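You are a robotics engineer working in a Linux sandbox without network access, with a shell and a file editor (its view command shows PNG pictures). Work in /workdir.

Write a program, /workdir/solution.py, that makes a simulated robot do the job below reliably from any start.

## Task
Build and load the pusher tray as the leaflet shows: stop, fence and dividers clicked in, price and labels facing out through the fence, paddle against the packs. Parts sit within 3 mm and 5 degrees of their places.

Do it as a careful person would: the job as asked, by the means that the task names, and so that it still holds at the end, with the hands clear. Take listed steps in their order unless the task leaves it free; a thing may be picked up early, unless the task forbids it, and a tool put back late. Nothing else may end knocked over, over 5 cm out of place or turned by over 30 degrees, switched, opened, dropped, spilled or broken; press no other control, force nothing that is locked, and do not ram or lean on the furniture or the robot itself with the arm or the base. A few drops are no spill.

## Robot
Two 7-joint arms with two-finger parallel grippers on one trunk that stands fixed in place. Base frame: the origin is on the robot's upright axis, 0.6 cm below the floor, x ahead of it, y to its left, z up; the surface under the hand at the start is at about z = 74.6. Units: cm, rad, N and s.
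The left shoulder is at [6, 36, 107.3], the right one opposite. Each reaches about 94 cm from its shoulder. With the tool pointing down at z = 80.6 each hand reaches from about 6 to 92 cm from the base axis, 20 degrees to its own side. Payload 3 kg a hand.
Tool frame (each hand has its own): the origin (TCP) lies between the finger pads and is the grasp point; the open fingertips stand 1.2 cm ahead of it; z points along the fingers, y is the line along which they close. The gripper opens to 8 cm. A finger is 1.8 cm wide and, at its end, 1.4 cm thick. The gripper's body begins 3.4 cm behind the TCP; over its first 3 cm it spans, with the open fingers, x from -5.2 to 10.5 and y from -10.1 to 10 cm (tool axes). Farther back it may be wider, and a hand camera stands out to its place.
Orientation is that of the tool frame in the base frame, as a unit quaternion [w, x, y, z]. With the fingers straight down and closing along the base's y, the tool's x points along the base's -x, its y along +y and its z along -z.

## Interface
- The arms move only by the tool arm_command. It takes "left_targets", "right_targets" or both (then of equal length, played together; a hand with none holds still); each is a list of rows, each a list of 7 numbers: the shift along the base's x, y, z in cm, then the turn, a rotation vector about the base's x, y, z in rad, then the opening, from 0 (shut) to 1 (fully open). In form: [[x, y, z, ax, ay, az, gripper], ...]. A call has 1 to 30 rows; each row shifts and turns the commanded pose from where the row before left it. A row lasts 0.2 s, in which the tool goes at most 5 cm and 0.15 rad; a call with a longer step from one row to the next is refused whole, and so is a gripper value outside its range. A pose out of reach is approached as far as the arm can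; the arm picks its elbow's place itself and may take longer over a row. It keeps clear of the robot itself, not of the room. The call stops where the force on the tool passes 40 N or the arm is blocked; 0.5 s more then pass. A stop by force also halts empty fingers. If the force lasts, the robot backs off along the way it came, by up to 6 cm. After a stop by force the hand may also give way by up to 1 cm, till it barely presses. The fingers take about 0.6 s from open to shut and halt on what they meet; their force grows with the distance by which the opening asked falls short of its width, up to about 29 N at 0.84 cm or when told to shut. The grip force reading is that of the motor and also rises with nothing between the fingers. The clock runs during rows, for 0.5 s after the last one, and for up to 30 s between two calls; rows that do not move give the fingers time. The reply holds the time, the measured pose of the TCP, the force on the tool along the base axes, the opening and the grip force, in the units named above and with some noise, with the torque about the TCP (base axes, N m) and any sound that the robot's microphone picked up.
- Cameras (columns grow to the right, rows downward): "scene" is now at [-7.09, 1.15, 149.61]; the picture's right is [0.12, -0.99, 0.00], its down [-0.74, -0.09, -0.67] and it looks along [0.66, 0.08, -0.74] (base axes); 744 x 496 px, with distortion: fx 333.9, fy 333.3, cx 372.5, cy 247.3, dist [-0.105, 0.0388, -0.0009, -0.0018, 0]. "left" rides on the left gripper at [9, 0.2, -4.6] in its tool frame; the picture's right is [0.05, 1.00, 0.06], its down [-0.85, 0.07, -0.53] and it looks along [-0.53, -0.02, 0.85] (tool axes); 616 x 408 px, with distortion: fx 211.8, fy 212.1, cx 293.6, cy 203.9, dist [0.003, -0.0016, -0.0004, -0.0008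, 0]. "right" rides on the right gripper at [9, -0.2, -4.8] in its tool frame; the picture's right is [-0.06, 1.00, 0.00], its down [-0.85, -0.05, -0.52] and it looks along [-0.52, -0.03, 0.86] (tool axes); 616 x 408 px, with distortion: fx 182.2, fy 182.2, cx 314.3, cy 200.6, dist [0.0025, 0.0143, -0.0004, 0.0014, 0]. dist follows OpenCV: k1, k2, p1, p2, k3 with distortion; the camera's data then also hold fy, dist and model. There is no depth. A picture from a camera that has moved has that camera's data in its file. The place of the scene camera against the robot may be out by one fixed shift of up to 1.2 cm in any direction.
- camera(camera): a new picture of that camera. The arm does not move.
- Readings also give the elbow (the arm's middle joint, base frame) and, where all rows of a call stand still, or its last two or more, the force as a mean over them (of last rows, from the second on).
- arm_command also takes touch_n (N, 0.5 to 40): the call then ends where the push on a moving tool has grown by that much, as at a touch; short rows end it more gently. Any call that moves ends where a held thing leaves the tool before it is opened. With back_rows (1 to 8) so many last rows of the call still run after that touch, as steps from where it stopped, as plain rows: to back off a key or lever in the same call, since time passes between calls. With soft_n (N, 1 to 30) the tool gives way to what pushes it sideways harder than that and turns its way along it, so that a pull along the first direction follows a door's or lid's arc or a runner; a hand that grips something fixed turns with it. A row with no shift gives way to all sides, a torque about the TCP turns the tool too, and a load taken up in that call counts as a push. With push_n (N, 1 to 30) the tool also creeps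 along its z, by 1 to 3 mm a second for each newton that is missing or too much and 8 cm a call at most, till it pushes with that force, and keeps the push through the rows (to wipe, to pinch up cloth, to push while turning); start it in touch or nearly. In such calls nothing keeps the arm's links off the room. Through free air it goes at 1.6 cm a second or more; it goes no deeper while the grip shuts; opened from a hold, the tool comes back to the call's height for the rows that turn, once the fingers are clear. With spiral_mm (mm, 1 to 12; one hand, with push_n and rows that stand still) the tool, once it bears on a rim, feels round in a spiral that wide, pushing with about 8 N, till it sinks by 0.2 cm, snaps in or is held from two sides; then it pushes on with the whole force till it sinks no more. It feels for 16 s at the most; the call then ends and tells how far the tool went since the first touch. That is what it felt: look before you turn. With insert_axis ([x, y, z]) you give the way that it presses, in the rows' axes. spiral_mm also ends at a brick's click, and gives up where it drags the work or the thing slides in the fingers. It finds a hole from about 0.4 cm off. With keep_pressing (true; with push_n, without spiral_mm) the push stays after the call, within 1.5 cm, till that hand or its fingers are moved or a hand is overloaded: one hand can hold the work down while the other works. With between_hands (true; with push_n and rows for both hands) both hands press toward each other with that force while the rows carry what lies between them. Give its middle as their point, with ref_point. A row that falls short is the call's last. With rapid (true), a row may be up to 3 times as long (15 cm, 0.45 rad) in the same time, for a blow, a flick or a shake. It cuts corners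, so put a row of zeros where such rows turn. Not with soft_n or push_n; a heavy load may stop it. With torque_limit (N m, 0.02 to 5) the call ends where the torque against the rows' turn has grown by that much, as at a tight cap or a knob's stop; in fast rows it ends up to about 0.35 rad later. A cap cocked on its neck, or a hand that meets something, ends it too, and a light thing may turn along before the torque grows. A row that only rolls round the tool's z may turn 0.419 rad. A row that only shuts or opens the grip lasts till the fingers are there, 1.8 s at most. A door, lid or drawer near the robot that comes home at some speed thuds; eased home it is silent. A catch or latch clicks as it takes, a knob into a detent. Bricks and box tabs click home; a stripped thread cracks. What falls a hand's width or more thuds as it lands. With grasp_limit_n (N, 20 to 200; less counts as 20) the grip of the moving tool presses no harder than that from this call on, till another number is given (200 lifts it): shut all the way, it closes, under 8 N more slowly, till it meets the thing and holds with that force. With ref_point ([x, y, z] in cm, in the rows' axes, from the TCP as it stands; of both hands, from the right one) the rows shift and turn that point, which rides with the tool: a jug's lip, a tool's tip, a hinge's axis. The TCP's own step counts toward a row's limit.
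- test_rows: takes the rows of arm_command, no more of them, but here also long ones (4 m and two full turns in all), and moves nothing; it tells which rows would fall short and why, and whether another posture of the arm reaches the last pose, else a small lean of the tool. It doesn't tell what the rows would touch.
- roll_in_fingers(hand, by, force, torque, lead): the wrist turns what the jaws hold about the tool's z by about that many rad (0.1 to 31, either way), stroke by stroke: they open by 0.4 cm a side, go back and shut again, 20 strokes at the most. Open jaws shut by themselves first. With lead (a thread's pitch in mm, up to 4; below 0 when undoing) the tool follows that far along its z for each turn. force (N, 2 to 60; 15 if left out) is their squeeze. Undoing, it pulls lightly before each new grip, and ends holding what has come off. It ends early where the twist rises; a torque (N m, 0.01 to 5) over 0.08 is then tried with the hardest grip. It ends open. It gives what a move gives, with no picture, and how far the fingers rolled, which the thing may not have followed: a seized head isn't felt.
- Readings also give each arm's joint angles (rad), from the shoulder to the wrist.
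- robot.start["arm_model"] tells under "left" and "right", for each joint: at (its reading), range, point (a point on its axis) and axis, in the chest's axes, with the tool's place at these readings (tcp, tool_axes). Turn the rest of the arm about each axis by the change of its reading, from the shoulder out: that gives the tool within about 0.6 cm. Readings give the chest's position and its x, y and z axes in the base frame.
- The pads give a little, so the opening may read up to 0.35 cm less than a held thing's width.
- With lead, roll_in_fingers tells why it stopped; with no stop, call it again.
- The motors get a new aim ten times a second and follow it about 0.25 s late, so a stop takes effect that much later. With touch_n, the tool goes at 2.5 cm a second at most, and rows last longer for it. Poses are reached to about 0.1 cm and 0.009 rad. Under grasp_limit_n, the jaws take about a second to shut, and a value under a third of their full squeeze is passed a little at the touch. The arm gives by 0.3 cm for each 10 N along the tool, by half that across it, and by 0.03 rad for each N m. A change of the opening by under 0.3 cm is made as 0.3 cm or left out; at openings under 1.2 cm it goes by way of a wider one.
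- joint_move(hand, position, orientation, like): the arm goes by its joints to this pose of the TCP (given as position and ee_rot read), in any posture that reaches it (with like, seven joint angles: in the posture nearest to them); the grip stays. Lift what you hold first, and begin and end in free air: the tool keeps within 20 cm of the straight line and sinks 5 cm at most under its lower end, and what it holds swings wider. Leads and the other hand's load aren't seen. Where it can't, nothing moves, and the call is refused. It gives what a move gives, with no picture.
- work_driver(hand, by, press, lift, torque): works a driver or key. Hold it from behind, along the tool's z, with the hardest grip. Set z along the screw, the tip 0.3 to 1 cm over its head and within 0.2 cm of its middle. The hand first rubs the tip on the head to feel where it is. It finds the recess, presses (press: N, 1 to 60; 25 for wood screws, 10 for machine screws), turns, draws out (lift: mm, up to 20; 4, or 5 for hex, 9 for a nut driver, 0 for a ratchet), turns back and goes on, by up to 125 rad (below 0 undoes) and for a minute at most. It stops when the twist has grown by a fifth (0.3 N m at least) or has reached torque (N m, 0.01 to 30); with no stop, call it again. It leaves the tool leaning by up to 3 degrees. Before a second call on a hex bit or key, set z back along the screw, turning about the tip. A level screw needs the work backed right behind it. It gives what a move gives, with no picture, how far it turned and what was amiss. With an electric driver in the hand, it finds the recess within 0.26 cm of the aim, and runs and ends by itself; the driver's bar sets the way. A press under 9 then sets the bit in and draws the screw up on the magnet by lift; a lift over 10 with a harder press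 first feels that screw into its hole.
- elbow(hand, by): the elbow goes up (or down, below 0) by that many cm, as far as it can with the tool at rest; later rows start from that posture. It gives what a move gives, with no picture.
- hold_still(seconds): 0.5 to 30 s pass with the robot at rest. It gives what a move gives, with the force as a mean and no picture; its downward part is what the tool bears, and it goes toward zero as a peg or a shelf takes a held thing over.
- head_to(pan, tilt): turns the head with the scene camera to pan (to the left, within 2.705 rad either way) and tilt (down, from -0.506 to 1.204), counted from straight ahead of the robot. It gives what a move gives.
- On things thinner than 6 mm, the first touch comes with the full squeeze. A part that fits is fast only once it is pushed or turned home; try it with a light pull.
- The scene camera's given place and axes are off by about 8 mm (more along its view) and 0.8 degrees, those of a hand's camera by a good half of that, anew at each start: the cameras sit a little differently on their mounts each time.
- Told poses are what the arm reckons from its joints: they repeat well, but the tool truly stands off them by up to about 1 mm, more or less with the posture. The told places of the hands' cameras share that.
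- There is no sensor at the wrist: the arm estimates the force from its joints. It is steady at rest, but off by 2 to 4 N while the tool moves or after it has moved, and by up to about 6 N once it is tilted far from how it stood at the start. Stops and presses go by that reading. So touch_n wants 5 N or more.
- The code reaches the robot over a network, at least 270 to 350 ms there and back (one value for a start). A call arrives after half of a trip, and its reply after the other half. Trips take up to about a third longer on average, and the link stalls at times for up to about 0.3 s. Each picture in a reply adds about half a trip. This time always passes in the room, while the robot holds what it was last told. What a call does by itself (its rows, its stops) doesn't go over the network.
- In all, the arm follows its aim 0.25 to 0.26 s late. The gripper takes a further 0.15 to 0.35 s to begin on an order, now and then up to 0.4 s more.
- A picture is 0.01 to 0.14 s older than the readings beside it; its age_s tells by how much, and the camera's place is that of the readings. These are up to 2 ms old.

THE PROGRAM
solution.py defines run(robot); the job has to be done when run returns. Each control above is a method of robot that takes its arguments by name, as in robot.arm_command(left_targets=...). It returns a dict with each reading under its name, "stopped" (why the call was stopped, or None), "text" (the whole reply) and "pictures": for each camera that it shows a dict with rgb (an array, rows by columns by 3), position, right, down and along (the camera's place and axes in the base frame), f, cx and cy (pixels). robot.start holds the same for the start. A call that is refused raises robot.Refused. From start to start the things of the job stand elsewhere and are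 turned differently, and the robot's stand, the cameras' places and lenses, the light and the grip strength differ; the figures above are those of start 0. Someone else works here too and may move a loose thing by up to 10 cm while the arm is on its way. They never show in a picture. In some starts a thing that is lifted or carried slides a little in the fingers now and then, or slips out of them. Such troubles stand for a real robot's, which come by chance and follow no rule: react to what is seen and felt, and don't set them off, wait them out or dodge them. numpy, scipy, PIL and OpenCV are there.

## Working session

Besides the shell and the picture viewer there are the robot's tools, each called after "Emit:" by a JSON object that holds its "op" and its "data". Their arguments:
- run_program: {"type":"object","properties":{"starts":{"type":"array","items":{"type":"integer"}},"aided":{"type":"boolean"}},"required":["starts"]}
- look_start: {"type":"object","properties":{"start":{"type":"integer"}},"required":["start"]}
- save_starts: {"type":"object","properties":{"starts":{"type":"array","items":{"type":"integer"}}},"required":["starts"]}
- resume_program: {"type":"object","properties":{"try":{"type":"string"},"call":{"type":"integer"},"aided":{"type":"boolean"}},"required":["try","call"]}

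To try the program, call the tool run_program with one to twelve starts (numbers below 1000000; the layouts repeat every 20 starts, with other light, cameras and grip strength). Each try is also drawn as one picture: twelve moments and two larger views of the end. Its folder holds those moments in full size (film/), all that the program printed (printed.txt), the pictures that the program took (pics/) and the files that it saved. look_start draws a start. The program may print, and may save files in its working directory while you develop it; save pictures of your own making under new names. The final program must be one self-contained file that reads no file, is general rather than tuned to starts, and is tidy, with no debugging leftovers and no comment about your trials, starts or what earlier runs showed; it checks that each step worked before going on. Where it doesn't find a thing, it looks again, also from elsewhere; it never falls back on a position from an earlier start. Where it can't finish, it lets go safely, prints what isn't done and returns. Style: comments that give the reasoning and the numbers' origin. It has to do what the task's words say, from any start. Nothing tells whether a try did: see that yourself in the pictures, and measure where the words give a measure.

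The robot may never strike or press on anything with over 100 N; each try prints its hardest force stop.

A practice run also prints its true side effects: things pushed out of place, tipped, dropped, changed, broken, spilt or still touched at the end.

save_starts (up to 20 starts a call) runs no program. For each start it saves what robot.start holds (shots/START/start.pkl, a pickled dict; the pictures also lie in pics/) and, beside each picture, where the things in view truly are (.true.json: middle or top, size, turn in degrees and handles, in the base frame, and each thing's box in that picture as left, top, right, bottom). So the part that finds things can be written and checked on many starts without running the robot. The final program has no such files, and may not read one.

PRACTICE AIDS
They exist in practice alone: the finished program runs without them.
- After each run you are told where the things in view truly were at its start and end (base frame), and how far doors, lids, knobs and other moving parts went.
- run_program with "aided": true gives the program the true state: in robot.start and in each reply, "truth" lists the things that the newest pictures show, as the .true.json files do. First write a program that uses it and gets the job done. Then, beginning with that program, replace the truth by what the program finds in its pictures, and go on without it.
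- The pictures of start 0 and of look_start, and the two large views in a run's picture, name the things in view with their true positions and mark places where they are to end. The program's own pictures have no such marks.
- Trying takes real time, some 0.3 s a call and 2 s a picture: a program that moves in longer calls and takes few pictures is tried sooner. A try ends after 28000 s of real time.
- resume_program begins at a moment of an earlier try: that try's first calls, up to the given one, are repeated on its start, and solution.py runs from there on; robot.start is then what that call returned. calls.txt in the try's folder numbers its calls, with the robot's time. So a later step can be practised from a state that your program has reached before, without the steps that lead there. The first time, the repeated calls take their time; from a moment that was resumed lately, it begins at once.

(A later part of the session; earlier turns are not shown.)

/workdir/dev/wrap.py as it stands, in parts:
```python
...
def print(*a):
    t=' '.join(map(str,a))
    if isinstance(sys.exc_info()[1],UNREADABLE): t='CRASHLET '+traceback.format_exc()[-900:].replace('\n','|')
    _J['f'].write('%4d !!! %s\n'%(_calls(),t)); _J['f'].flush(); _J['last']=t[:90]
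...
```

Emit:
{"op": "run_program", "data": {"starts": [410,411,412,413,414,415,416,417,418,419]}}

```text
start 410: the program ran to its end; ended at 1325 s after 699 calls; force stops 0; side effects: none; picture: runs/057_start410/film.png
truly, at the start (base frame, cm): pusher track middle [64.5, 7.7, 75.4], turned -86.0 degrees; pusher paddle middle [77.0, 26.9, 77.9], turned 5.0 degrees; coil spring middle [63.4, -25.2, 76.4], turned 84.0 degrees; sprout price card middle [63.0, 33.8, 77.4], turned -137.0 degrees; slim sprout pack middle [73.0, -17.0, 79.0], turned -135.0 degrees; slim sprout pack middle [55.7, 45.7, 79.0], turned -133.0 degrees; slim sprout pack middle [54.8, -19.0, 79.0], turned -65.0 degrees; rear stop middle [74.1, -36.8, 75.3], turned -112.0 degrees; clear fence middle [46.7, 23.4, 75.1], turned 100.0 degrees; lane divider middle [50.2, -2.9, 77.1], turned -97.0 degrees; lane divider middle [54.7, 3.0, 77.1], turned -89.0 degrees; spring holder middle [63.4, -25.2, 75.3], turned -96.0 degrees; card holder middle [63.1, 33.7, 75.3], turned -137.0 degrees
truly, at the end (base frame, cm): pusher track middle [64.5, 8.0, 75.4], turned -86.0 degrees; pusher paddle middle [64.7, 4.7, 79.1], turned -85.0 degrees; coil spring middle [64.8, 4.1, 78.1], turned 95.0 degrees; sprout price card middle [63.6, 21.1, 79.0], turned -176.0 degrees; slim sprout pack middle [63.7, 18.3, 80.9], turned -176.0 degrees; slim sprout pack middle [64.0, 13.7, 80.9], turned -175.0 degrees; slim sprout pack middle [64.3, 9.3, 80.9], turned -175.0 degrees; rear stop middle [65.3, -3.2, 76.7], turned 94.0 degrees; clear fence middle [63.5, 21.1, 77.2], turned -86.0 degrees; lane divider middle [59.3, 8.8, 77.7], turned -86.0 degrees; lane divider middle [69.5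, 9.5, 77.7], turned -86.0 degrees
Trouble: stopped in row 1 (left hand): the held thing left the tool; the commanded pose is now the measured one
Trouble: stopped (right hand): the held thing left the tool; the commanded pose is now the measured one
The tray is built and loaded.

start 411: the program ran to its end; ended at 1253 s after 661 calls; force stops 0; side effects: none; picture: runs/057_start411/film.png
truly, at the start (base frame, cm): pusher track middle [64.2, -1.2, 74.5], turned -101.0 degrees; pusher paddle middle [36.1, -26.1, 77.2], turned -13.0 degrees; coil spring middle [48.1, -29.2, 75.6], turned 83.0 degrees; sprout price card middle [60.6, -26.5, 76.7], turned 109.0 degrees; slim sprout pack middle [80.8, 18.7, 78.4], turned -140.0 degrees; slim sprout pack middle [54.5, 27.8, 78.4], turned 115.0 degrees; slim sprout pack middle [71.9, 27.4, 78.4], turned -111.0 degrees; rear stop middle [59.3, -41.2, 74.3], turned -169.0 degrees; clear fence middle [51.2, 10.1, 74.1], turned -13.0 degrees; lane divider middle [41.0, 3.9, 76.3], turned -98.0 degrees; lane divider middle [45.7, -11.3, 76.3], turned -105.0 degrees; card holder middle [60.7, -26.4, 74.3], turned 109.0 degrees; spring holder middle [48.1, -29.2, 74.3], turned -94.0 degrees; leaflet middle [88.0, -14.5, 85.9], turned -111.0 degrees
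truly, at the end (base frame, cm): pusher track middle [64.1, -0.9, 74.5], turned -101.0 degrees; pusher paddle middle [63.5, -4.3, 78.5], turned -101.0 degrees; coil spring middle [63.3, -5.1, 77.4], turned 79.0 degrees; sprout price card middle [66.8, 13.2, 78.4], turned 170.0 degrees; slim sprout pack middle [66.3, 10.2, 80.5], turned 169.0 degrees; slim sprout pack middle [64.3, 0.6, 80.5], turned 169.0 degrees; slim sprout pack middle [65.2, 5.3, 80.5], turned 169.0 degrees; rear stop middle [61.9, -13.0, 75.9], turned -101.0 degrees; clear fence middle [66.8, 13.2, 76.4], turned 80.0 degrees; lane divider middle [58.8, 1.4, 76.9], turned -101.0 degrees; lane divider middle [69.9, -0.7, 76.9], turned -101.0 degrees
Trouble: the price card is not to be read
The tray is built and loaded.

start 412: the program ran to its end; ended at 1088 s after 598 calls; force stops 0; side effects: none; picture: runs/057_start412/film.png
truly, at the start (base frame, cm): pusher track middle [54.5, -18.4, 75.7], turned -91.0 degrees; pusher paddle middle [59.2, -43.0, 78.3], turned -164.0 degrees; coil spring middle [47.5, -44.7, 76.7], turned 80.0 degrees; sprout price card middle [83.2, 9.3, 77.8], turned 171.0 degrees; slim sprout pack middle [59.7, 3.1, 79.4], turned 95.0 degrees; slim sprout pack middle [39.6, -33.7, 79.4], turned 82.0 degrees; slim sprout pack middle [59.4, 16.1, 79.4], turned 125.0 degrees; rear stop middle [41.6, 11.1, 75.5], turned -160.0 degrees; clear fence middle [54.6, -55.8, 75.3], turned -158.0 degrees; lane divider middle [36.3, -11.7, 77.4], turned -87.0 degrees; lane divider middle [40.1, -9.5, 77.4], turned -84.0 degrees; spring holder middle [47.5, -44.7, 75.5], turned -100.0 degrees; leaflet middle [80.3, -23.8, 88.9], turned -101.0 degrees
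truly, at the end (base frame, cm): pusher track middle [54.5, -18.2, 75.7], turned -91.0 degrees; pusher paddle middle [54.4, -21.5, 79.4], turned -91.0 degrees; coil spring middle [54.4, -22.2, 78.4], turned 89.0 degrees; sprout price card middle [54.9, -4.7, 79.4], turned 179.0 degrees; slim sprout pack middle [54.8, -7.5, 81.3], turned 179.0 degrees; slim sprout pack middle [54.5, -16.8, 81.3], turned 179.0 degrees; slim sprout pack middle [54.5, -12.2, 81.3], turned 179.0 degrees; rear stop middle [54.2, -29.9, 77.0], turned -92.0 degrees; clear fence middle [54.8, -4.6, 77.5], turned 89.0 degrees; lane divider middle [49.2, -16.9, 78.0], turned -91.0 degrees; lane divider middle [59.8, -17.2, 78.0], turned -91.0 degrees; spring holder middle [47.5, -44.7, 75.5], turned -100.0 degrees; plum middle [58.1, 76.8, 77.7], turned -16.0 degrees; plum middle [64.9, 76.0, 77.7], turned 75.0 degrees
The tray is built and loaded.

start 413: the program ran to its end; ended at 1219 s after 655 calls; force stops 0; side effects: none; picture: runs/057_start413/film.png
truly, at the start (base frame, cm): pusher track middle [51.9, -7.4, 74.9], turned -71.0 degrees; pusher paddle middle [60.7, 29.2, 77.4], turned -15.0 degrees; coil spring middle [44.5, -32.1, 75.8], turned 70.0 degrees; sprout price card middle [64.9, 20.6, 76.9], turned 26.0 degrees; slim sprout pack middle [34.9, -38.0, 78.4], turned -91.0 degrees; slim sprout pack middle [54.4, 13.8, 78.4], turned -53.0 degrees; slim sprout pack middle [63.8, -39.3, 78.4], turned -97.0 degrees; rear stop middle [43.8, 21.9, 74.7], turned -109.0 degrees; clear fence middle [41.5, -45.5, 74.5], turned 84.0 degrees; lane divider middle [33.0, -3.8, 76.5], turned -95.0 degrees; lane divider middle [38.9, -13.8, 76.5], turned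 -81.0 degrees; spring holder middle [44.5, -32.1, 74.7], turned -108.0 degrees; leaflet middle [80.5, -16.0, 86.7], turned -102.0 degrees; card holder middle [64.9, 20.7, 74.7], turned 26.0 degrees
truly, at the end (base frame, cm): pusher track middle [51.9, -7.3, 74.9], turned -70.0 degrees; pusher paddle middle [53.1, -10.4, 78.5], turned -70.0 degrees; coil spring middle [53.3, -11.0, 77.5], turned 110.0 degrees; sprout price card middle [47.6, 5.0, 78.4], turned -161.0 degrees; slim sprout pack middle [50.0, -1.9, 80.3], turned -160.0 degrees; slim sprout pack middle [51.4, -6.1, 80.3], turned -160.0 degrees; slim sprout pack middle [48.5, 2.3, 80.3], turned -160.0 degrees; rear stop middle [55.7, -17.8, 76.1], turned 110.0 degrees; clear fence middle [47.6, 4.9, 76.6], turned -71.0 degrees; lane divider middle [46.8, -8.0, 77.1], turned -70.0 degrees; lane divider middle [56.4, -4.6, 77.1], turned -71.0 degrees
Trouble: the left arm has no clear way
The tray is built and loaded.

start 414: the program ran to its end; ended at 1222 s after 660 calls; force stops 1, the hardest at 75 N; side effects: none; picture: runs/057_start414/film.png
truly, at the start (base frame, cm): pusher track middle [60.6, 3.8, 75.7], turned -94.0 degrees; pusher paddle middle [66.4, 32.3, 78.4], turned -5.0 degrees; coil spring middle [51.7, -30.4, 76.7], turned 69.0 degrees; sprout price card middle [90.8, 24.9, 77.9], turned 69.0 degrees; slim sprout pack middle [39.9, -21.8, 79.6], turned -85.0 degrees; slim sprout pack middle [67.4, -26.7, 79.6], turned -31.0 degrees; slim sprout pack middle [59.9, 45.9, 79.6], turned -16.0 degrees; rear stop middle [51.2, 33.3, 75.5], turned -141.0 degrees; clear fence middle [58.7, -36.5, 75.3], turned -72.0 degrees; lane divider middle [44.1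, 4.8, 77.5], turned -104.0 degrees; lane divider middle [48.3, -1.7, 77.5], turned -98.0 degrees; spring holder middle [51.7, -30.4, 75.5], turned -111.0 degrees; leaflet middle [87.1, -13.2, 88.2], turned -103.0 degrees; card holder middle [91.0, 24.8, 75.5], turned 69.0 degrees
truly, at the end (base frame, cm): pusher track middle [60.7, 3.9, 75.7], turned -94.0 degrees; pusher paddle middle [60.4, 0.4, 79.7], turned -94.0 degrees; coil spring middle [60.3, -0.3, 78.6], turned -94.0 degrees; sprout price card middle [61.6, 18.2, 79.6], turned 175.0 degrees; slim sprout pack middle [60.7, 5.4, 81.6], turned 176.0 degrees; slim sprout pack middle [61.5, 15.2, 81.6], turned 176.0 degrees; slim sprout pack middle [61.1, 10.2, 81.6], turned 176.0 degrees; rear stop middle [59.8, -8.3, 77.1], turned -94.0 degrees; clear fence middle [61.7, 18.2, 77.6], turned -94.0 degrees; lane divider middle [55.2, 5.6, 78.1], turned -94.0 degrees; lane divider middle [66.4, 4.8, 78.1], turned -94.0 degrees
Trouble: stopped in row 5 (right hand): the force on the tool passed its limit at 75 N (the readings are from after the stop); the commanded pose is now the measured one
Trouble: the right arm fell short
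The tray is built and loaded.

start 415: the program ran to its end; ended at 1047 s after 591 calls; force stops 0; side effects: none; picture: runs/057_start415/film.png
truly, at the start (base frame, cm): pusher track middle [52.3, 8.5, 75.1], turned -82.0 degrees; pusher paddle middle [60.7, 31.5, 77.9], turned -137.0 degrees; coil spring middle [45.9, -20.4, 76.2], turned 94.0 degrees; sprout price card middle [35.5, -20.1, 77.4], turned -75.0 degrees; slim sprout pack middle [61.4, -19.2, 79.2], turned -105.0 degrees; slim sprout pack middle [35.2, 42.3, 79.2], turned -23.0 degrees; slim sprout pack middle [60.1, 49.3, 79.2], turned -78.0 degrees; rear stop middle [45.2, -35.0, 75.0], turned -54.0 degrees; clear fence middle [43.8, 29.2, 74.7], turned -55.0 degrees; lane divider middle [31.9, 6.4, 77.0], turned -72.0 degrees; lane divider middle [38.2, -0.2, 77.0], turned -88.0 degrees; leaflet middle [75.6, 4.1, 88.2], turned -84.0 degrees; spring holder middle [45.9, -20.4, 75.0], turned -86.0 degrees
truly, at the end (base frame, cm): pusher track middle [52.3, 8.6, 75.1], turned -82.0 degrees; pusher paddle middle [52.8, 5.0, 79.2], turned -83.0 degrees; coil spring middle [52.8, 4.3, 78.1], turned 97.0 degrees; sprout price card middle [50.3, 23.2, 79.1], turned -172.0 degrees; slim sprout pack middle [50.7, 20.1, 81.2], turned -172.0 degrees; slim sprout pack middle [52.1, 10.1, 81.2], turned -173.0 degrees; slim sprout pack middle [51.5, 15.0, 81.2], turned -173.0 degrees; rear stop middle [53.9, -3.8, 76.6], turned -82.0 degrees; clear fence middle [50.3, 23.2, 77.1], turned -82.0 degrees; lane divider middle [46.4, 9.1, 77.6], turned -82.0 degrees; lane divider middle [57.8, 10.7, 77.6], turned -82.0 degrees
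The tray is built and loaded.

start 416: the program ran to its end; ended at 1132 s after 627 calls; force stops 0; side effects: none; picture: runs/057_start416/film.png
truly, at the start (base frame, cm): pusher track middle [62.3, -0.7, 75.8], turned -62.0 degrees; pusher paddle middle [49.2, -31.1, 78.5], turned 31.0 degrees; coil spring middle [63.9, -35.8, 76.9], turned 94.0 degrees; sprout price card middle [61.5, 22.2, 78.0], turned -9.0 degrees; slim sprout pack middle [80.5, -24.6, 79.6], turned 19.0 degrees; slim sprout pack middle [52.3, 25.9, 79.6], turned -80.0 degrees; slim sprout pack middle [63.5, 45.9, 79.6], turned -139.0 degrees; rear stop middle [41.9, 23.6, 75.7], turned -57.0 degrees; clear fence middle [75.8, -35.5, 75.5], turned -37.0 degrees; lane divider middle [47.0, -13.3, 77.6], turned -90.0 degrees; lane divider middle [52.8, -7.4, 77.6], turned -76.0 degrees; spring holder middle [63.9, -35.8, 75.7], turned -86.0 degrees; card holder middle [61.5, 22.1, 75.7], turned -9.0 degrees; leaflet middle [85.4, 8.1, 88.6], turned -76.0 degrees
truly, at the end (base frame, cm): pusher track middle [62.3, -0.6, 75.8], turned -63.0 degrees; pusher paddle middle [63.9, -3.6, 79.7], turned -63.0 degrees; coil spring middle [64.2, -4.3, 78.7], turned 117.0 degrees; sprout price card middle [56.1, 11.5, 79.6], turned -152.0 degrees; slim sprout pack middle [57.3, 8.9, 81.5], turned -153.0 degrees; slim sprout pack middle [61.7, 0.6, 81.5], turned -153.0 degrees; slim sprout pack middle [59.6, 4.7, 81.5], turned -153.0 degrees; rear stop middle [67.7, -11.1, 77.2], turned -63.0 degrees; clear fence middle [56.0, 11.5, 77.7], turned -63.0 degrees; lane divider middle [57.0, -2.0, 78.2], turned -63.0 degrees; lane divider middle [66.6, 2.9, 78.2], turned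 117.0 degrees; plum middle [34.0, 84.1, 77.9], turned 5.0 degrees; plum middle [40.6, 85.8, 77.9], turned 96.0 degrees; plum middle [38.9, 92.4, 77.9], turned -101.0 degrees
The tray is built and loaded.

start 417: the program ran to its end; ended at 1388 s after 745 calls; force stops 0; side effects: none; picture: runs/057_start417/film.png
truly, at the start (base frame, cm): pusher track middle [73.2, -13.0, 75.1], turned 76.0 degrees; pusher paddle middle [86.7, 16.7, 77.6], turned -80.0 degrees; coil spring middle [59.2, -35.1, 76.0], turned 48.0 degrees; sprout price card middle [50.3, -30.5, 77.1], turned -79.0 degrees; slim sprout pack middle [65.9, -42.2, 78.7], turned -143.0 degrees; slim sprout pack middle [72.6, 12.3, 78.7], turned -96.0 degrees; slim sprout pack middle [78.2, 35.2, 78.7], turned 133.0 degrees; rear stop middle [53.5, -57.7, 74.9], turned -96.0 degrees; clear fence middle [61.5, 9.0, 74.7], turned -21.0 degrees; lane divider middle [52.7, -11.6, 76.7], turned -93.0 degrees; lane divider middle [59.2, -10.4, 76.7], turned -83.0 degrees; spring holder middle [59.2, -35.1, 74.9], turned -132.0 degrees; card holder middle [50.1, -30.5, 74.9], turned -79.0 degrees
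truly, at the end (base frame, cm): pusher track middle [73.2, -13.3, 75.1], turned 76.0 degrees; pusher paddle middle [74.0, -10.1, 78.7], turned 76.0 degrees; coil spring middle [74.2, -9.3, 77.8], turned 76.0 degrees; sprout price card middle [70.0, -26.2, 78.7], turned -14.0 degrees; slim sprout pack middle [72.7, -14.6, 80.6], turned -15.0 degrees; slim sprout pack middle [70.7, -23.4, 80.6], turned -14.0 degrees; slim sprout pack middle [71.6, -18.9, 80.6], turned -15.0 degrees; rear stop middle [75.9, -2.3, 76.4], turned 76.0 degrees; clear fence middle [70.0, -26.1, 76.8], turned 76.0 degrees; lane divider middle [77.9, -15.7, 77.3], turned -104.0 degrees; lane divider middle [67.9, -13.2, 77.3], turned -104.0 degrees
Trouble: the paddle has slipped out of the fingers
Trouble: the pack does not go into its seat
The tray is built and loaded.

start 418: the program ran to its end; ended at 1703 s after 888 calls; force stops 0; side effects: none; picture: runs/057_start418/film.png
truly, at the start (base frame, cm): pusher track middle [76.4, -10.8, 75.7], turned 79.0 degrees; pusher paddle middle [72.6, -30.1, 78.3], turned -110.0 degrees; coil spring middle [59.7, -36.6, 76.7], turned -132.0 degrees; sprout price card middle [80.8, 20.6, 77.8], turned -34.0 degrees; slim sprout pack middle [53.5, -30.1, 79.5], turned -104.0 degrees; slim sprout pack middle [70.8, 9.1, 79.5], turned 16.0 degrees; slim sprout pack middle [78.6, 32.6, 79.5], turned 0.0 degrees; rear stop middle [68.8, 23.9, 75.5], turned 115.0 degrees; clear fence middle [70.6, -42.9, 75.3], turned 62.0 degrees; lane divider middle [65.5, -8.6, 77.4], turned -110.0 degrees; lane divider middle [53.9, -4.1, 77.4], turned -113.0 degrees; spring holder middle [59.7, -36.6, 75.5], turned -129.0 degrees
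truly, at the end (base frame, cm): pusher track middle [76.3, -11.0, 75.7], turned 78.0 degrees; pusher paddle middle [77.0, -7.7, 79.5], turned 80.0 degrees; coil spring middle [77.2, -7.0, 78.5], turned -100.0 degrees; sprout price card middle [73.5, -24.6, 79.5], turned -11.0 degrees; slim sprout pack middle [74.0, -21.5, 81.5], turned -11.0 degrees; slim sprout pack middle [75.2, -16.9, 81.5], turned -10.0 degrees; slim sprout pack middle [76.0, -12.4, 81.5], turned -10.0 degrees; rear stop middle [78.7, 0.6, 77.1], turned -102.0 degrees; clear fence middle [73.5, -24.5, 77.6], turned 79.0 degrees; lane divider middle [70.8, -11.0, 78.1], turned -102.0 degrees; lane divider middle [81.4, -13.2, 78.1], turned -102.0 degrees
The tray is built and loaded.

start 419: the program ran to its end; ended at 1356 s after 687 calls; force stops 0; side effects: none; picture: runs/057_start419/film.png
truly, at the start (base frame, cm): pusher track middle [62.3, -7.4, 75.0], turned -84.0 degrees; pusher paddle middle [63.3, -40.8, 77.8], turned 99.0 degrees; coil spring middle [48.3, -33.2, 76.1], turned 106.0 degrees; sprout price card middle [54.2, 26.2, 77.2], turned -94.0 degrees; slim sprout pack middle [70.4, 15.3, 79.0], turned -103.0 degrees; slim sprout pack middle [58.5, 16.4, 79.0], turned -3.0 degrees; slim sprout pack middle [40.2, -28.2, 79.0], turned -88.0 degrees; rear stop middle [43.0, 17.2, 74.8], turned 123.0 degrees; clear fence middle [40.0, -43.9, 74.6], turned 79.0 degrees; lane divider middle [36.3, -7.9, 76.8], turned -91.0 degrees; lane divider middle [47.9, -10.9, 76.8], turned -86.0 degrees; spring holder middle [48.3, -33.2, 74.8], turned -74.0 degrees; card holder middle [54.0, 26.2, 74.8], turned -94.0 degrees
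truly, at the end (base frame, cm): pusher track middle [62.3, -7.1, 75.0], turned -83.0 degrees; pusher paddle middle [62.7, -10.6, 79.0], turned -84.0 degrees; coil spring middle [62.8, -11.3, 78.0], turned -84.0 degrees; sprout price card middle [60.5, 7.4, 79.0], turned -173.0 degrees; slim sprout pack middle [61.1, 4.3, 81.0], turned -173.0 degrees; slim sprout pack middle [61.6, -0.7, 81.0], turned -174.0 degrees; slim sprout pack middle [62.1, -5.5, 81.0], turned -174.0 degrees; rear stop middle [63.8, -19.4, 76.4], turned -83.0 degrees; clear fence middle [60.6, 7.4, 77.0], turned -83.0 degrees; lane divider middle [56.5, -6.5, 77.5], turned -83.0 degrees; lane divider middle [67.8, -5.1, 77.5], turned -83.0 degrees; plum middle [54.9, 85.4, 77.0], turned -12.0 degrees
Trouble: the right arm fell short
The tray is built and loaded.
```

```bash
cd /workdir && ls runs/057_start414 && cat > dev/judge.py <<'E'
# judge end positions: name: track, paddle, spring, card, pack x3, stop, fence, div x2 (x y)
import numpy as np,sys
for line in open(sys.argv[1]):
    w=line.replace(',',' ').split()
    if not w: continue
    P=np.array(w[1:],float).reshape(-1,2); tr,pad,sp,card=P[:4]; packs=P[4:7]; st,fe,d1,d2=P[7:]
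    u=(st-fe)/np.linalg.norm(st-fe); v=np.array([-u[1],u[0]])
    if (d1-tr)@v<0: d1,d2=d2,d1
    A=np.array([0,11.8,-13.8,-1.2+5.4j,-1.2-5.4j]); B=np.array([p[0]+1j*p[1] for p in(tr,st,fe,d1,d2)])
    (k,o),res=np.linalg.lstsq(np.c_[A,np.ones(5)],B,rcond=None)[:2]; s=abs(k)
    f=lambda p:(p[0]+1j*p[1]-o)/k*s
    ps=sorted((f(p) for p in packs),key=lambda c:c.real)
    e=[f(pad)-3.35*s,f(sp)-f(pad)-0.75*s,f(card)+13.8*s]+[p-x*s for p,x in zip(ps,(-10.8,-6.07,-1.33))]
    print(w[0],'s%.3f fixed %.2f'%(s,abs(A*k+o-B).max()),' | '.join('%5.2f %5.2f'%(c.real,c.imag) for c in e),' worst %.2f'%max(map(abs,e)),' pad vs 3.55: %.2f'%abs(f(pad)-3.55*s))
E
cat > tmp/e057.txt <<'E'
410 64.5,8.0 64.7,4.7 64.8,4.1 63.6,21.1 63.7,18.3 64.0,13.7 64.3,9.3 65.3,-3.2 63.5,21.1 59.3,8.8 69.5,9.5
411 64.1,-0.9 63.5,-4.3 63.3,-5.1 66.8,13.2 66.3,10.2 64.3,0.6 65.2,5.3 61.9,-13.0 66.8,13.2 58.8,1.4 69.9,-0.7
412 54.5,-18.2 54.4,-21.5 54.4,-22.2 54.9,-4.7 54.8,-7.5 54.5,-16.8 54.5,-12.2 54.2,-29.9 54.8,-4.6 49.2,-16.9 59.8,-17.2
413 51.9,-7.3 53.1,-10.4 53.3,-11.0 47.6,5.0 50.0,-1.9 51.4,-6.1 48.5,2.3 55.7,-17.8 47.6,4.9 46.8,-8.0 56.4,-4.6
414 60.7,3.9 60.4,0.4 60.3,-0.3 61.6,18.2 60.7,5.4 61.5,15.2 61.1,10.2 59.8,-8.3 61.7,18.2 55.2,5.6 66.4,4.8
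415 52.3,8.6 52.8,5.0 52.8,4.3 50.3,23.2 50.7,20.1 52.1,10.1 51.5,15.0 53.9,-3.8 50.3,23.2 46.4,9.1 57.8,10.7
416 62.3,-0.6 63.9,-3.6 64.2,-4.3 56.1,11.5 57.3,8.9 61.7,0.6 59.6,4.7 67.7,-11.1 56.0,11.5 57.0,-2.0 66.6,2.9
417 73.2,-13.3 74.0,-10.1 74.2,-9.3 70.0,-26.2 72.7,-14.6 70.7,-23.4 71.6,-18.9 75.9,-2.3 70.0,-26.1 77.9,-15.7 67.9,-13.2
418 76.3,-11.0 77.0,-7.7 77.2,-7.0 73.5,-24.6 74.0,-21.5 75.2,-16.9 76.0,-12.4 78.7,0.6 73.5,-24.5 70.8,-11.0 81.4,-13.2
419 62.3,-7.1 62.7,-10.6 62.8,-11.3 60.5,7.4 61.1,4.3 61.6,-0.7 62.1,-5.5 63.8,-19.4 60.6,7.4 56.5,-6.5 67.8,-5.1
E
python dev/judge.py tmp/e057.txt; grep -n -i -B6 -A4 "limit" runs/057_start414/calls.txt | cut -c1-260 | tail -40; head -3 runs/057_start414/calls.txt | cut -c1-300
```

```text
calls.txt
film
film.png
pics
printed.txt
solution.py
410 s0.951 fixed 0.04  0.13 -0.02 | -0.11  0.06 |  0.00  0.08 | -0.05 -0.03 |  0.06 -0.06 | -0.04 -0.09  worst 0.13  pad vs 3.55: 0.07
411 s1.042 fixed 0.05 -0.03  0.01 |  0.04 -0.05 |  0.03  0.03 | -0.06  0.09 |  0.03 -0.09 | -0.12 -0.11  worst 0.16  pad vs 3.55: 0.24
412 s0.987 fixed 0.05 -0.04  0.00 | -0.04  0.02 |  0.09  0.09 | -0.07  0.06 | -0.03 -0.13 | -0.12 -0.01  worst 0.13  pad vs 3.55: 0.23
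413 s0.942 fixed 0.07  0.11  0.05 | -0.07 -0.01 | -0.09  0.04 | -0.07 -0.02 | -0.07 -0.02 | -0.10 -0.11  worst 0.15  pad vs 3.55: 0.09
414 s1.038 fixed 0.04  0.06 -0.04 | -0.07 -0.05 |  0.03 -0.12 | -0.09 -0.00 |  0.02 -0.04 | -0.09 -0.10  worst 0.13  pad vs 3.55: 0.15
415 s1.064 fixed 0.05  0.10  0.05 | -0.10 -0.09 | -0.01 -0.01 | -0.08 -0.02 |  0.05  0.09 | -0.06  0.03  worst 0.14  pad vs 3.55: 0.12
416 s0.995 fixed 0.06  0.02  0.04 |  0.01 -0.05 |  0.09  0.04 | -0.04 -0.08 |  0.05  0.03 | -0.06  0.02  worst 0.10  pad vs 3.55: 0.18
417 s0.957 fixed 0.04  0.10 -0.02 |  0.11 -0.00 | -0.07 -0.02 | -0.06 -0.02 | -0.00  0.19 | -0.10  0.16  worst 0.19  pad vs 3.55: 0.10
418 s1.001 fixed 0.05 -0.03 -0.01 | -0.02 -0.05 | -0.11 -0.01 |  0.02  0.13 |  0.03 -0.11 | -0.15  0.02  worst 0.15  pad vs 3.55: 0.23
419 s1.054 fixed 0.04  0.03 -0.04 | -0.08  0.02 | -0.02 -0.07 | -0.04  0.15 | -0.00  0.05 | -0.17 -0.02  worst 0.17  pad vs 3.55: 0.19
1 1.5 s arm_command
2 4.8 s joint_move
3 6.0 s arm_command
```

View /workdir/runs/057_start414/film.png

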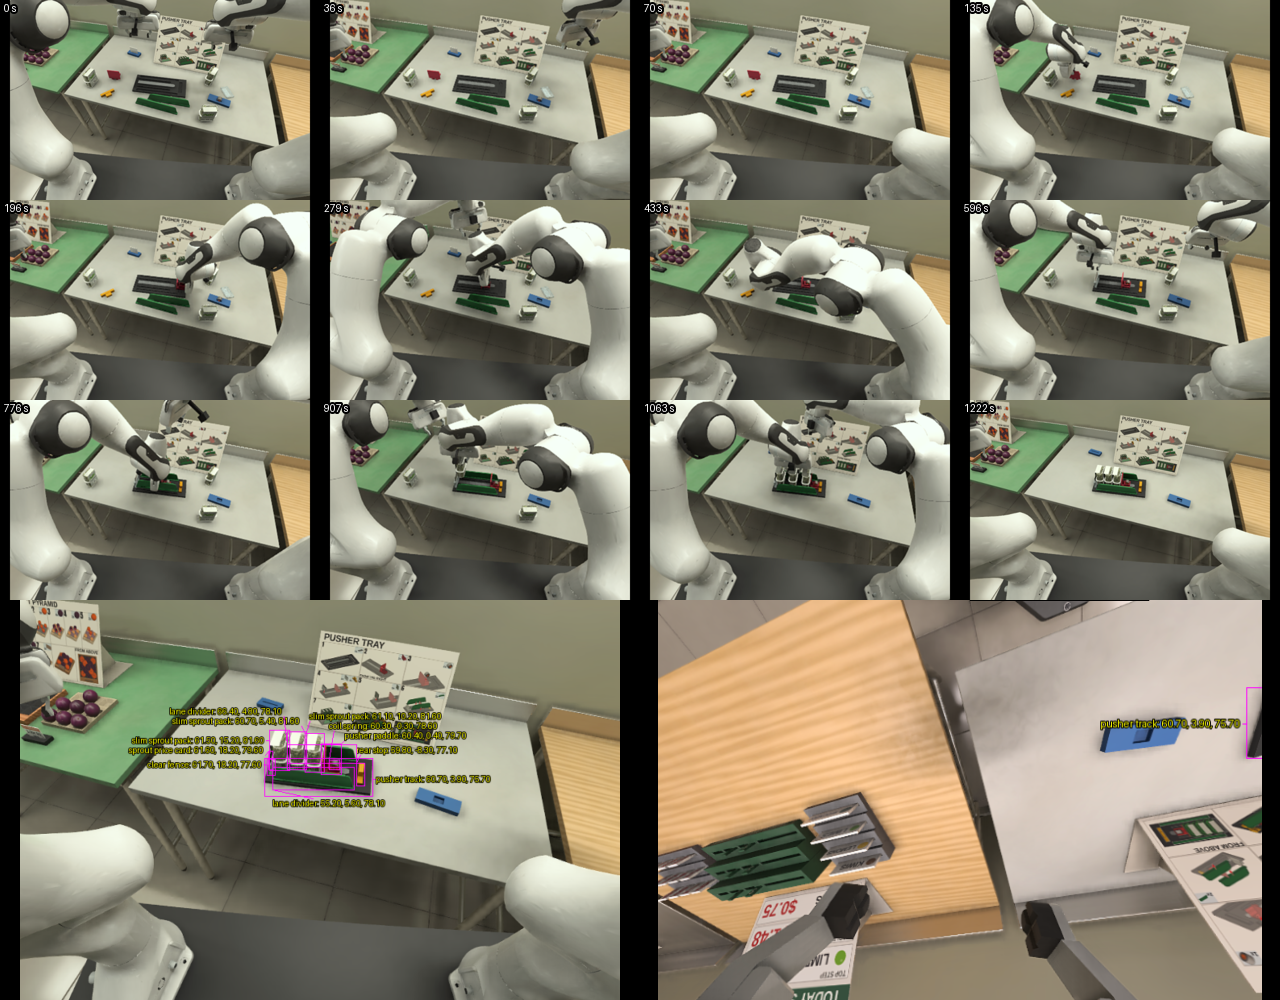

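```bash
cd /workdir && python - <<'E'
import json,glob,os
d='runs/057_start414'
calls=[l.split() for l in open(d+'/calls.txt')]
print(set(c[3] for c in calls), [c for c in calls if len(c)>4][:5])
fs=[f for f in sorted(glob.glob(d+'/pics/*.json'),key=lambda f:int(os.path.basename(f).split('_')[0])) if not os.path.basename(f).startswith('000') and 'true' not in f]
print(len(fs),sum(c[3]=='camera' for c in calls)); print(json.load(open(fs[5])))
E
cat dev/bare.py; cat src/d_arm.py
```

```text
{'camera', 'test_rows', 'arm_command', 'joint_move'} []
120 120
{'position': [61.28, -6.69, 101.71], 'right': [-0.9995, -0.0308, 0.0035], 'down': [-0.0267, 0.9131, 0.4068], 'along': [-0.0157, 0.4065, -0.9135], 'f': 188.6, 'cx': 305.4, 'cy': 212.7, 'fy': 188.7, 'dist': [0.0009, 0.0013, -0.0002, -0.0032, 0], 'model': 'radial', 'age_s': 0.044}
# replay of a run that has no log: arms are rebuilt from the cameras' places
exec(open('/workdir/dev/lib.py').read())
class Bare:
    def __init__(s,d,track):
        s.d=d='/workdir/runs/'+d.replace(':','_start'); n=start_of(d)%20
        s.start=pickle.load(open(f'/workdir/shots/{n}/start.pkl','rb'))
        s.files=[f for f in sorted(glob.glob(d+'/pics/*.png'),key=lambda f:int(os.path.basename(f).split('_')[0])) if not os.path.basename(f).startswith('000_') and 'scene' not in f]
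        s.job=Job(s); s.room,s.eyes=s.job.room,s.job.eyes
        s.eyes.cameras={c:Camera(c,s.pic(f'{d}/pics/000_{c}.png')) for c in('left','right','scene')}
        x,y,z,yaw,sc=track; R=s.room; R.table=z-0.975*sc
        t=Thing(TRACK,sc,shift(x,y,R.table)@turn(yaw*DEG*Z)); R.things=[t]; R.footing=box((-28,45),45,(0,))+t.pose[:3,3]
        vs=[s.view(i) for i in range(16)]; cams=[s.eyes.cameras[c] for c in('left','right')]; fr=spread((3,3,1.5),(.001,.001,.1),.07)
        fit({t:fr},vs[:8],[],(24,16,10,6,4),cams); fit({t:fr},vs[:8],[],(4,3,2),cams); fit({t:fr},vs,[],(7,5,4,3,3,2,2,2),cams)
        print('track',t.middle,t.scale,t.support)
    def pic(s,f): return dict(json.load(open(f[:-3]+'json')),rgb=cv2.imread(f)[...,::-1])
    def camera(s,camera): return {'pictures':{camera:s.p}}
    def view(s,i):
        f=s.files[i]; s.p=s.pic(f); arm=s.room.arms['right' in os.path.basename(f)]
        for a in s.room.arms:
            a.pose=told_pose(s.p)@inverse(s.eyes.mounts[a]) if a is arm else a.parking; a.joints=a.postures(a.pose)[0][0]; a.width=8
        v=s.eyes.picture(arm); v.f=f; return v
# ---------------------------------------------------------------------------------------------
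# The arms
# ---------------------------------------------------------------------------------------------

OPEN = 8.0                      # the gripper's full opening
ROW_CM, ROW_RAD, ROWS = 4.8, 0.145, 30      # just under what arm_command takes
DOWN = pose(axes=np.diag([-1.0, 1, -1]))    # fingers down, camera toward the robot


def beads(*strings):
    """Balls (x, y, z, radius) that overlap along each (from, to, radius)."""
    return np.array([(*centre, radius) for a, b, radius in strings
                     for centre in np.linspace(a, b, 1 + int(np.ceil(np.linalg.norm(np.subtract(b, a))
                                                                     / max(radius, 0.9))))])


# The hand as balls in the tool frame; a finger's y counts from its pad.
FINGER = beads(*[((x, 0.3, z), (x, 1.1, z), 0.3) for x in (-0.63, 0, 0.63) for z in (0.93, 0.2)],
               ((0, 0.95, -0.6), (0, 0.95, -0.6), 0.95), ((0, 1.2, -1.7), (0, 1.5, -2.8), 1.15))
HAND = beads(((0, -8.5, -5.4), (0, 8.5, -5.4), 2.1), ((0, -7.5, -9), (0, 7.5, -9), 3.0),       # body
             *[((x, -0.7, z), (x, 0.7, z), 0.7) for x, z in ((-4.6, -5.1), (-4.6, -7.5))],      # rear block
             ((-3.8, 0, -6), (-3.8, 0, -6.8), 1.4),
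             *[((x, -0.7, z), (x, 0.7, z), 0.7) for x, z in ((8.55, -5.4), (9.9, -6.8))],       # camera
             ((8.3, 0, -5.9), (9.1, 0, -6.9), 1.2), ((7, 0, -7.6), (4, 0, -8.7), 1.4),
             ((0, 0, -13), (0, 0, -27), 4.7), ((0, -6.8, -13.5), (0, 6.8, -13.5), 2.6))         # wrist


def hand_balls(tools, width):
    """Centres (pose by ball) and radii of the balls of a hand, open by one width or one for each pose."""
    balls = np.vstack([FINGER, FINGER * [1, -1, 1, 1], HAND])
    outward = np.repeat([0.5, -0.5, 0], [len(FINGER), len(FINGER), len(HAND)])[:, None] * Y
    tools = np.reshape(tools, (-1, 4, 4))
    centres = balls[:, :3] + np.reshape(width, (-1, 1, 1)) * outward
    return centres @ tools[:, :3, :3].transpose(0, 2, 1) + tools[:, None, :3, 3], balls[:, 3]


def gaps_between(centres, radii, theirs, sizes):
    """For each row of one arm's balls, the gap to the other's. The robot itself holds them 2 cm apart."""
    mine, big = radii > 0.9, sizes > 0.9
    between = cdist(centres[:, mine].reshape(-1, 3), theirs[0, big]) - sizes[big]
    return (between.min(axis=1).reshape(len(centres), -1) - radii[mine]).min(axis=1) - 2


class Trouble(Exception):
    """A step did not go as planned."""


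class Arm:
    """One arm: its model, its latest readings and its moves."""

    def __init__(self, robot, name, listen):
        self.robot, self.name, self.listen = robot, name, listen
        self.side = 1 if name == "left" else -1
        model = robot.start["arm_model"][name]
        chest = pose(robot.start["chest position"], np.transpose(robot.start["chest axes"]))
        self.zero = np.array(model["at"])
        self.low, self.high = np.transpose(model["range"])
        self.points, self.axes = carry(chest, model["point"]), unit(model["axis"]) @ chest[:3, :3].T
        self.tool = chest @ pose(model["tcp"], Rotation.from_matrix(np.transpose(model["tool_axes"])).as_matrix())
        self.shoulder = self.points[0]
        self.read(robot.start)
        self.aim, self.opening = self.pose, self.width      # what was last commanded
        self.load = self.hold = None                        # the thing held, and its pose in the tool frame
        self.gripped = 0                                    # its width
        self.shunned = []                                   # tool poses at which something went wrong
        # Beside the table and high up, the hand is out of the other's way and of the scene camera's.
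        self.parking = shift(38, 62 * self.side, 110) @ turn(0.6 * self.side * Z) @ DOWN

    def read(self, reply):
        w, x, y, z = reply[self.name + "_ee_rot"]
        self.pose = pose(reply[self.name + "_position"], Rotation.from_quat([x, y, z, w]).as_matrix())
        self.joints = np.array(reply[self.name + "_joint angles"])
        self.width = reply[self.name + "_width"]
        self.force = np.array(reply.get(self.name + "_mean force", reply[self.name + "_wrist_force"]))

    def parked(self):
        return apart(self.pose, self.parking)[0] < 1

    def holding(self):
        return self.load is not None and self.width > 0.4 * self.gripped

    def could_hold(self, place):
        """Whether the load, at that place, would still lie between the pads and clear of the hand's body."""
        load = self.load.moved(inverse(self.pose) @ place)
        return load.gap(0.4 * Z) < 0.9 and (load.gap(HAND[:, :3]) - HAND[:, 3]).min() > -0.5

    def check_load(self):
        if not self.holding():
            raise Trouble(f"the {self.load.kind.name} has slipped out of the fingers")

    def forward(self, joints):
        """Tool poses, and each joint's point and axis, for rows of joint angles."""
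        T = np.tile(np.eye(4), (len(joints), 1, 1))
        points, axes = [], []
        for point, axis, angle in zip(self.points, self.axes, (joints - self.zero).T):
            points.append(T[:, :3, :3] @ point + T[:, :3, 3])
            axes.append(T[:, :3, :3] @ axis)
            T[:, :3, :3] = T[:, :3, :3] @ Rotation.from_rotvec(np.outer(angle, axis)).as_matrix()
            T[:, :3, 3] = points[-1] - T[:, :3, :3] @ point
        return T @ self.tool, np.stack(points, axis=1), np.stack(axes, axis=1)

    def postures(self, tools, joints=None):
        """Joint angles for tool poses, and how strained they are: elbow up, or nearest to those given.

        The strain is near 0 in an easy posture, and infinite out of reach. It is 1 and more near a
        joint's end, a straight elbow, a straight wrist, the head's post or the other arm's foot.
        """
        tools = np.array(tools).reshape(-1, 4, 4)
        middle = (self.low + self.high) / 2
        upright = np.array([0, 0, 1, 0, 0.05, 0, 0]) * (joints is None)
        if joints is None:
            joints = np.tile([0, 0.3, 0, 2.0, 0, 0.85, middle[6]], (len(tools), 1))
            out = tools[:, :3, 3] - 20 * tools[:, :3, 2] - self.shoulder
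            joints[:, 0] = np.arctan2(out[:, 1], out[:, 0]) * self.axes[0, 2]
            now, _, axes = self.forward(joints)
            twist = Rotation.from_matrix(tools[:, :3, :3] @ now[:, :3, :3].transpose(0, 2, 1)).as_quat()
            joints[:, 6] += 2 * np.arctan2((twist[:, :3] * axes[:, 6]).sum(axis=1), twist[:, 3])
        for bias in [0.03] * 7 + [0] * 5:
            now, points, axes = self.forward(joints)
            # 30 cm weigh as much as one radian.
            miss = np.c_[(tools - now)[:, :3, 3] / 30,
                         Rotation.from_matrix(tools[:, :3, :3] @ now[:, :3, :3].transpose(0, 2, 1)).as_rotvec()]
            J = np.concatenate([np.cross(axes, now[:, None, :3, 3] - points) / 30, axes], axis=2)
            pull = bias * upright
            step = np.linalg.solve(J @ J.transpose(0, 2, 1) + np.diag(pull + 0.003 + bias),
                                   J @ miss[..., None] - (pull * joints)[..., None])[..., 0]
            joints = joints + step / np.maximum(1, abs(step).max(axis=1, keepdims=True) / 0.6)
            joints[:, 6] = (joints[:, 6] - middle[6] + np.pi) % (2 * np.pi) - np.pi + middle[6]
        spare = np.minimum(joints - self.low, self.high - joints).min(axis=1)
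        posts = [(-12, 0), self.shoulder[:2] * [1, -1]]
        off_body = cdist(points[:, [3, 5], :2].reshape(-1, 2), posts).reshape(-1, 4).min(axis=1)
        nearness = [1.3 - spare / 0.4, 2.6 - joints[:, 3] / 0.4, 1 - joints[:, 5] / 0.35, (joints[:, 4] / 1.5) ** 2,
                    (27 - off_body) / 4]
        reached = (np.linalg.norm(miss, axis=1) < 0.004) & (spare > 0.06) & (off_body > 20)
        return joints, np.where(reached, (np.maximum(nearness, 0) ** 2).sum(axis=0), np.inf)

    def climb(self, tool, height, joints=None):
        """Tool poses and joint angles from that pose straight up to the height, or as far as the arm reaches."""
        lift = max(height - tool[2, 3], 0)
        tools = [up(z, tool) for z in np.linspace(0, lift, 1 + int(np.ceil(lift / 2)))]
        joints, strain = self.postures(tools, None if joints is None else np.tile(joints, (len(tools), 1)))
        count = 1 + np.isfinite(strain[1:]).cumprod().sum()
        return tools[:count], joints[:count]

    def balls(self, tools, joints, width):
        """Centres (pose by ball) and radii of balls that fill the hand and the arm."""
        tools = np.reshape(tools, (-1, 4, 4))
        points = self.forward(np.reshape(joints, (-1, 7)))[1]
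        behind_wrist = tools[:, :3, 3] - 20.7 * tools[:, :3, 2]
        centres, radii = [[part] for part in hand_balls(tools, width)]
        for a, b, count, radius in ((behind_wrist, points[:, 5], 3, 5.5), (points[:, 5], points[:, 3], 8, 8.0),
                                    (points[:, 3], points[:, 1], 5, 9.0)):
            centres.append(np.linspace(a, b, count, axis=1))
            radii.append(np.full(count, radius))
        return np.concatenate(centres, axis=1), np.concatenate(radii)

    def rows(self, poses, pace):
        rows, last = [], self.aim
        for goal in poses:
            step = step_between(last, goal)
            length = max(np.linalg.norm(step[:3]) / ROW_CM, np.linalg.norm(step[3:]) / ROW_RAD)
            count = max(1, int(np.ceil(length / pace)))
            rows += [[*map(float, step / count), float(np.clip(self.opening / OPEN, 0, 1))]] * count
            last = goal
        return rows

    def can_follow(self, poses):
        """Ask the robot whether it reaches all along these poses."""
        try:
            reply = self.robot.test_rows(**{self.name + "_targets": self.rows(poses, np.inf)})
        except self.robot.Refused:
            return False
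        return "every row is in reach" in reply["text"]

    def take_in(self, reply):
        """Note the reply to a move. Tells why the move stopped early, if it did."""
        self.listen(reply)
        if reply["stopped"]:
            self.aim = self.pose
            if "left the tool" in reply["stopped"]:     # the fingers are still closing on nothing
                self.listen(self.robot.hold_still(seconds=1.5))
        return reply["stopped"]

    def go(self, *poses, pace=1.0, **options):
        """Move through the poses at that share of full speed. Tells why it stopped early, if it did."""
        rows = self.rows(poses, pace)
        for first in range(0, len(rows), ROWS):
            targets = {self.name + "_targets": rows[first:first + ROWS]}
            stopped = self.take_in(self.robot.arm_command(**targets, **options))
            if stopped:
                return stopped
        self.aim = poses[-1]
        return None

    def swing(self, postures, goal):
        """Move by the joints through the postures, the last being the goal's. Tells why it stopped early, if it did.

        Rows would leave the posture to the arm, whose shoulder then drifts till it turns over.
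        """
        for posture, tool in zip(postures, [*self.forward(postures)[0][:-1], goal]):
            orientation = np.roll(Rotation.from_matrix(tool[:3, :3]).as_quat(), 1)
            try:
                stopped = self.take_in(self.robot.joint_move(hand=self.name, position=tool[:3, 3].tolist(),
                                                             orientation=orientation.tolist(), like=posture.tolist()))
            except self.robot.Refused:
                note("refused", None, None, *tool[:3, 3])  # DEV
                stopped = self.go(*self.forward(np.linspace(self.joints, posture, 9))[0][1:-1], tool, pace=0.6)
            if stopped:
                return stopped
            self.aim = tool
        return None

    def set_opening(self, opening, **options):
        self.opening = opening
        return self.go(self.aim, **options)

    def aim_for(self, goal):
        """What to command for that goal, given how far the tool now stands off its aim."""
        return stepped(self.aim, step_between(self.pose, goal))

    def settle(self, goal, within=0.03):
        """Take out the millimetre by which friction in the joints leaves the tool short of its aim."""
        for _ in range(5):
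            distance, angle = apart(self.pose, goal)
            if max(distance, 8 * angle) < within or distance > 0.6:
                break
            self.go(stepped(self.aim, 0.8 * step_between(self.pose, goal)))

    def feel(self, goal, step=0.12, force=6):
        """Go toward the goal by that step a row, till something is touched. Tells whether it was."""
        for _ in range(4):
            before = self.pose
            if not self.go(goal, pace=step / ROW_CM, touch_n=force):
                return False
            # The force is only estimated, so a touch counts once the tool can't get on.
            if apart(before, self.pose)[0] < 0.1 or self.load and not self.holding():
                break
        return True
```

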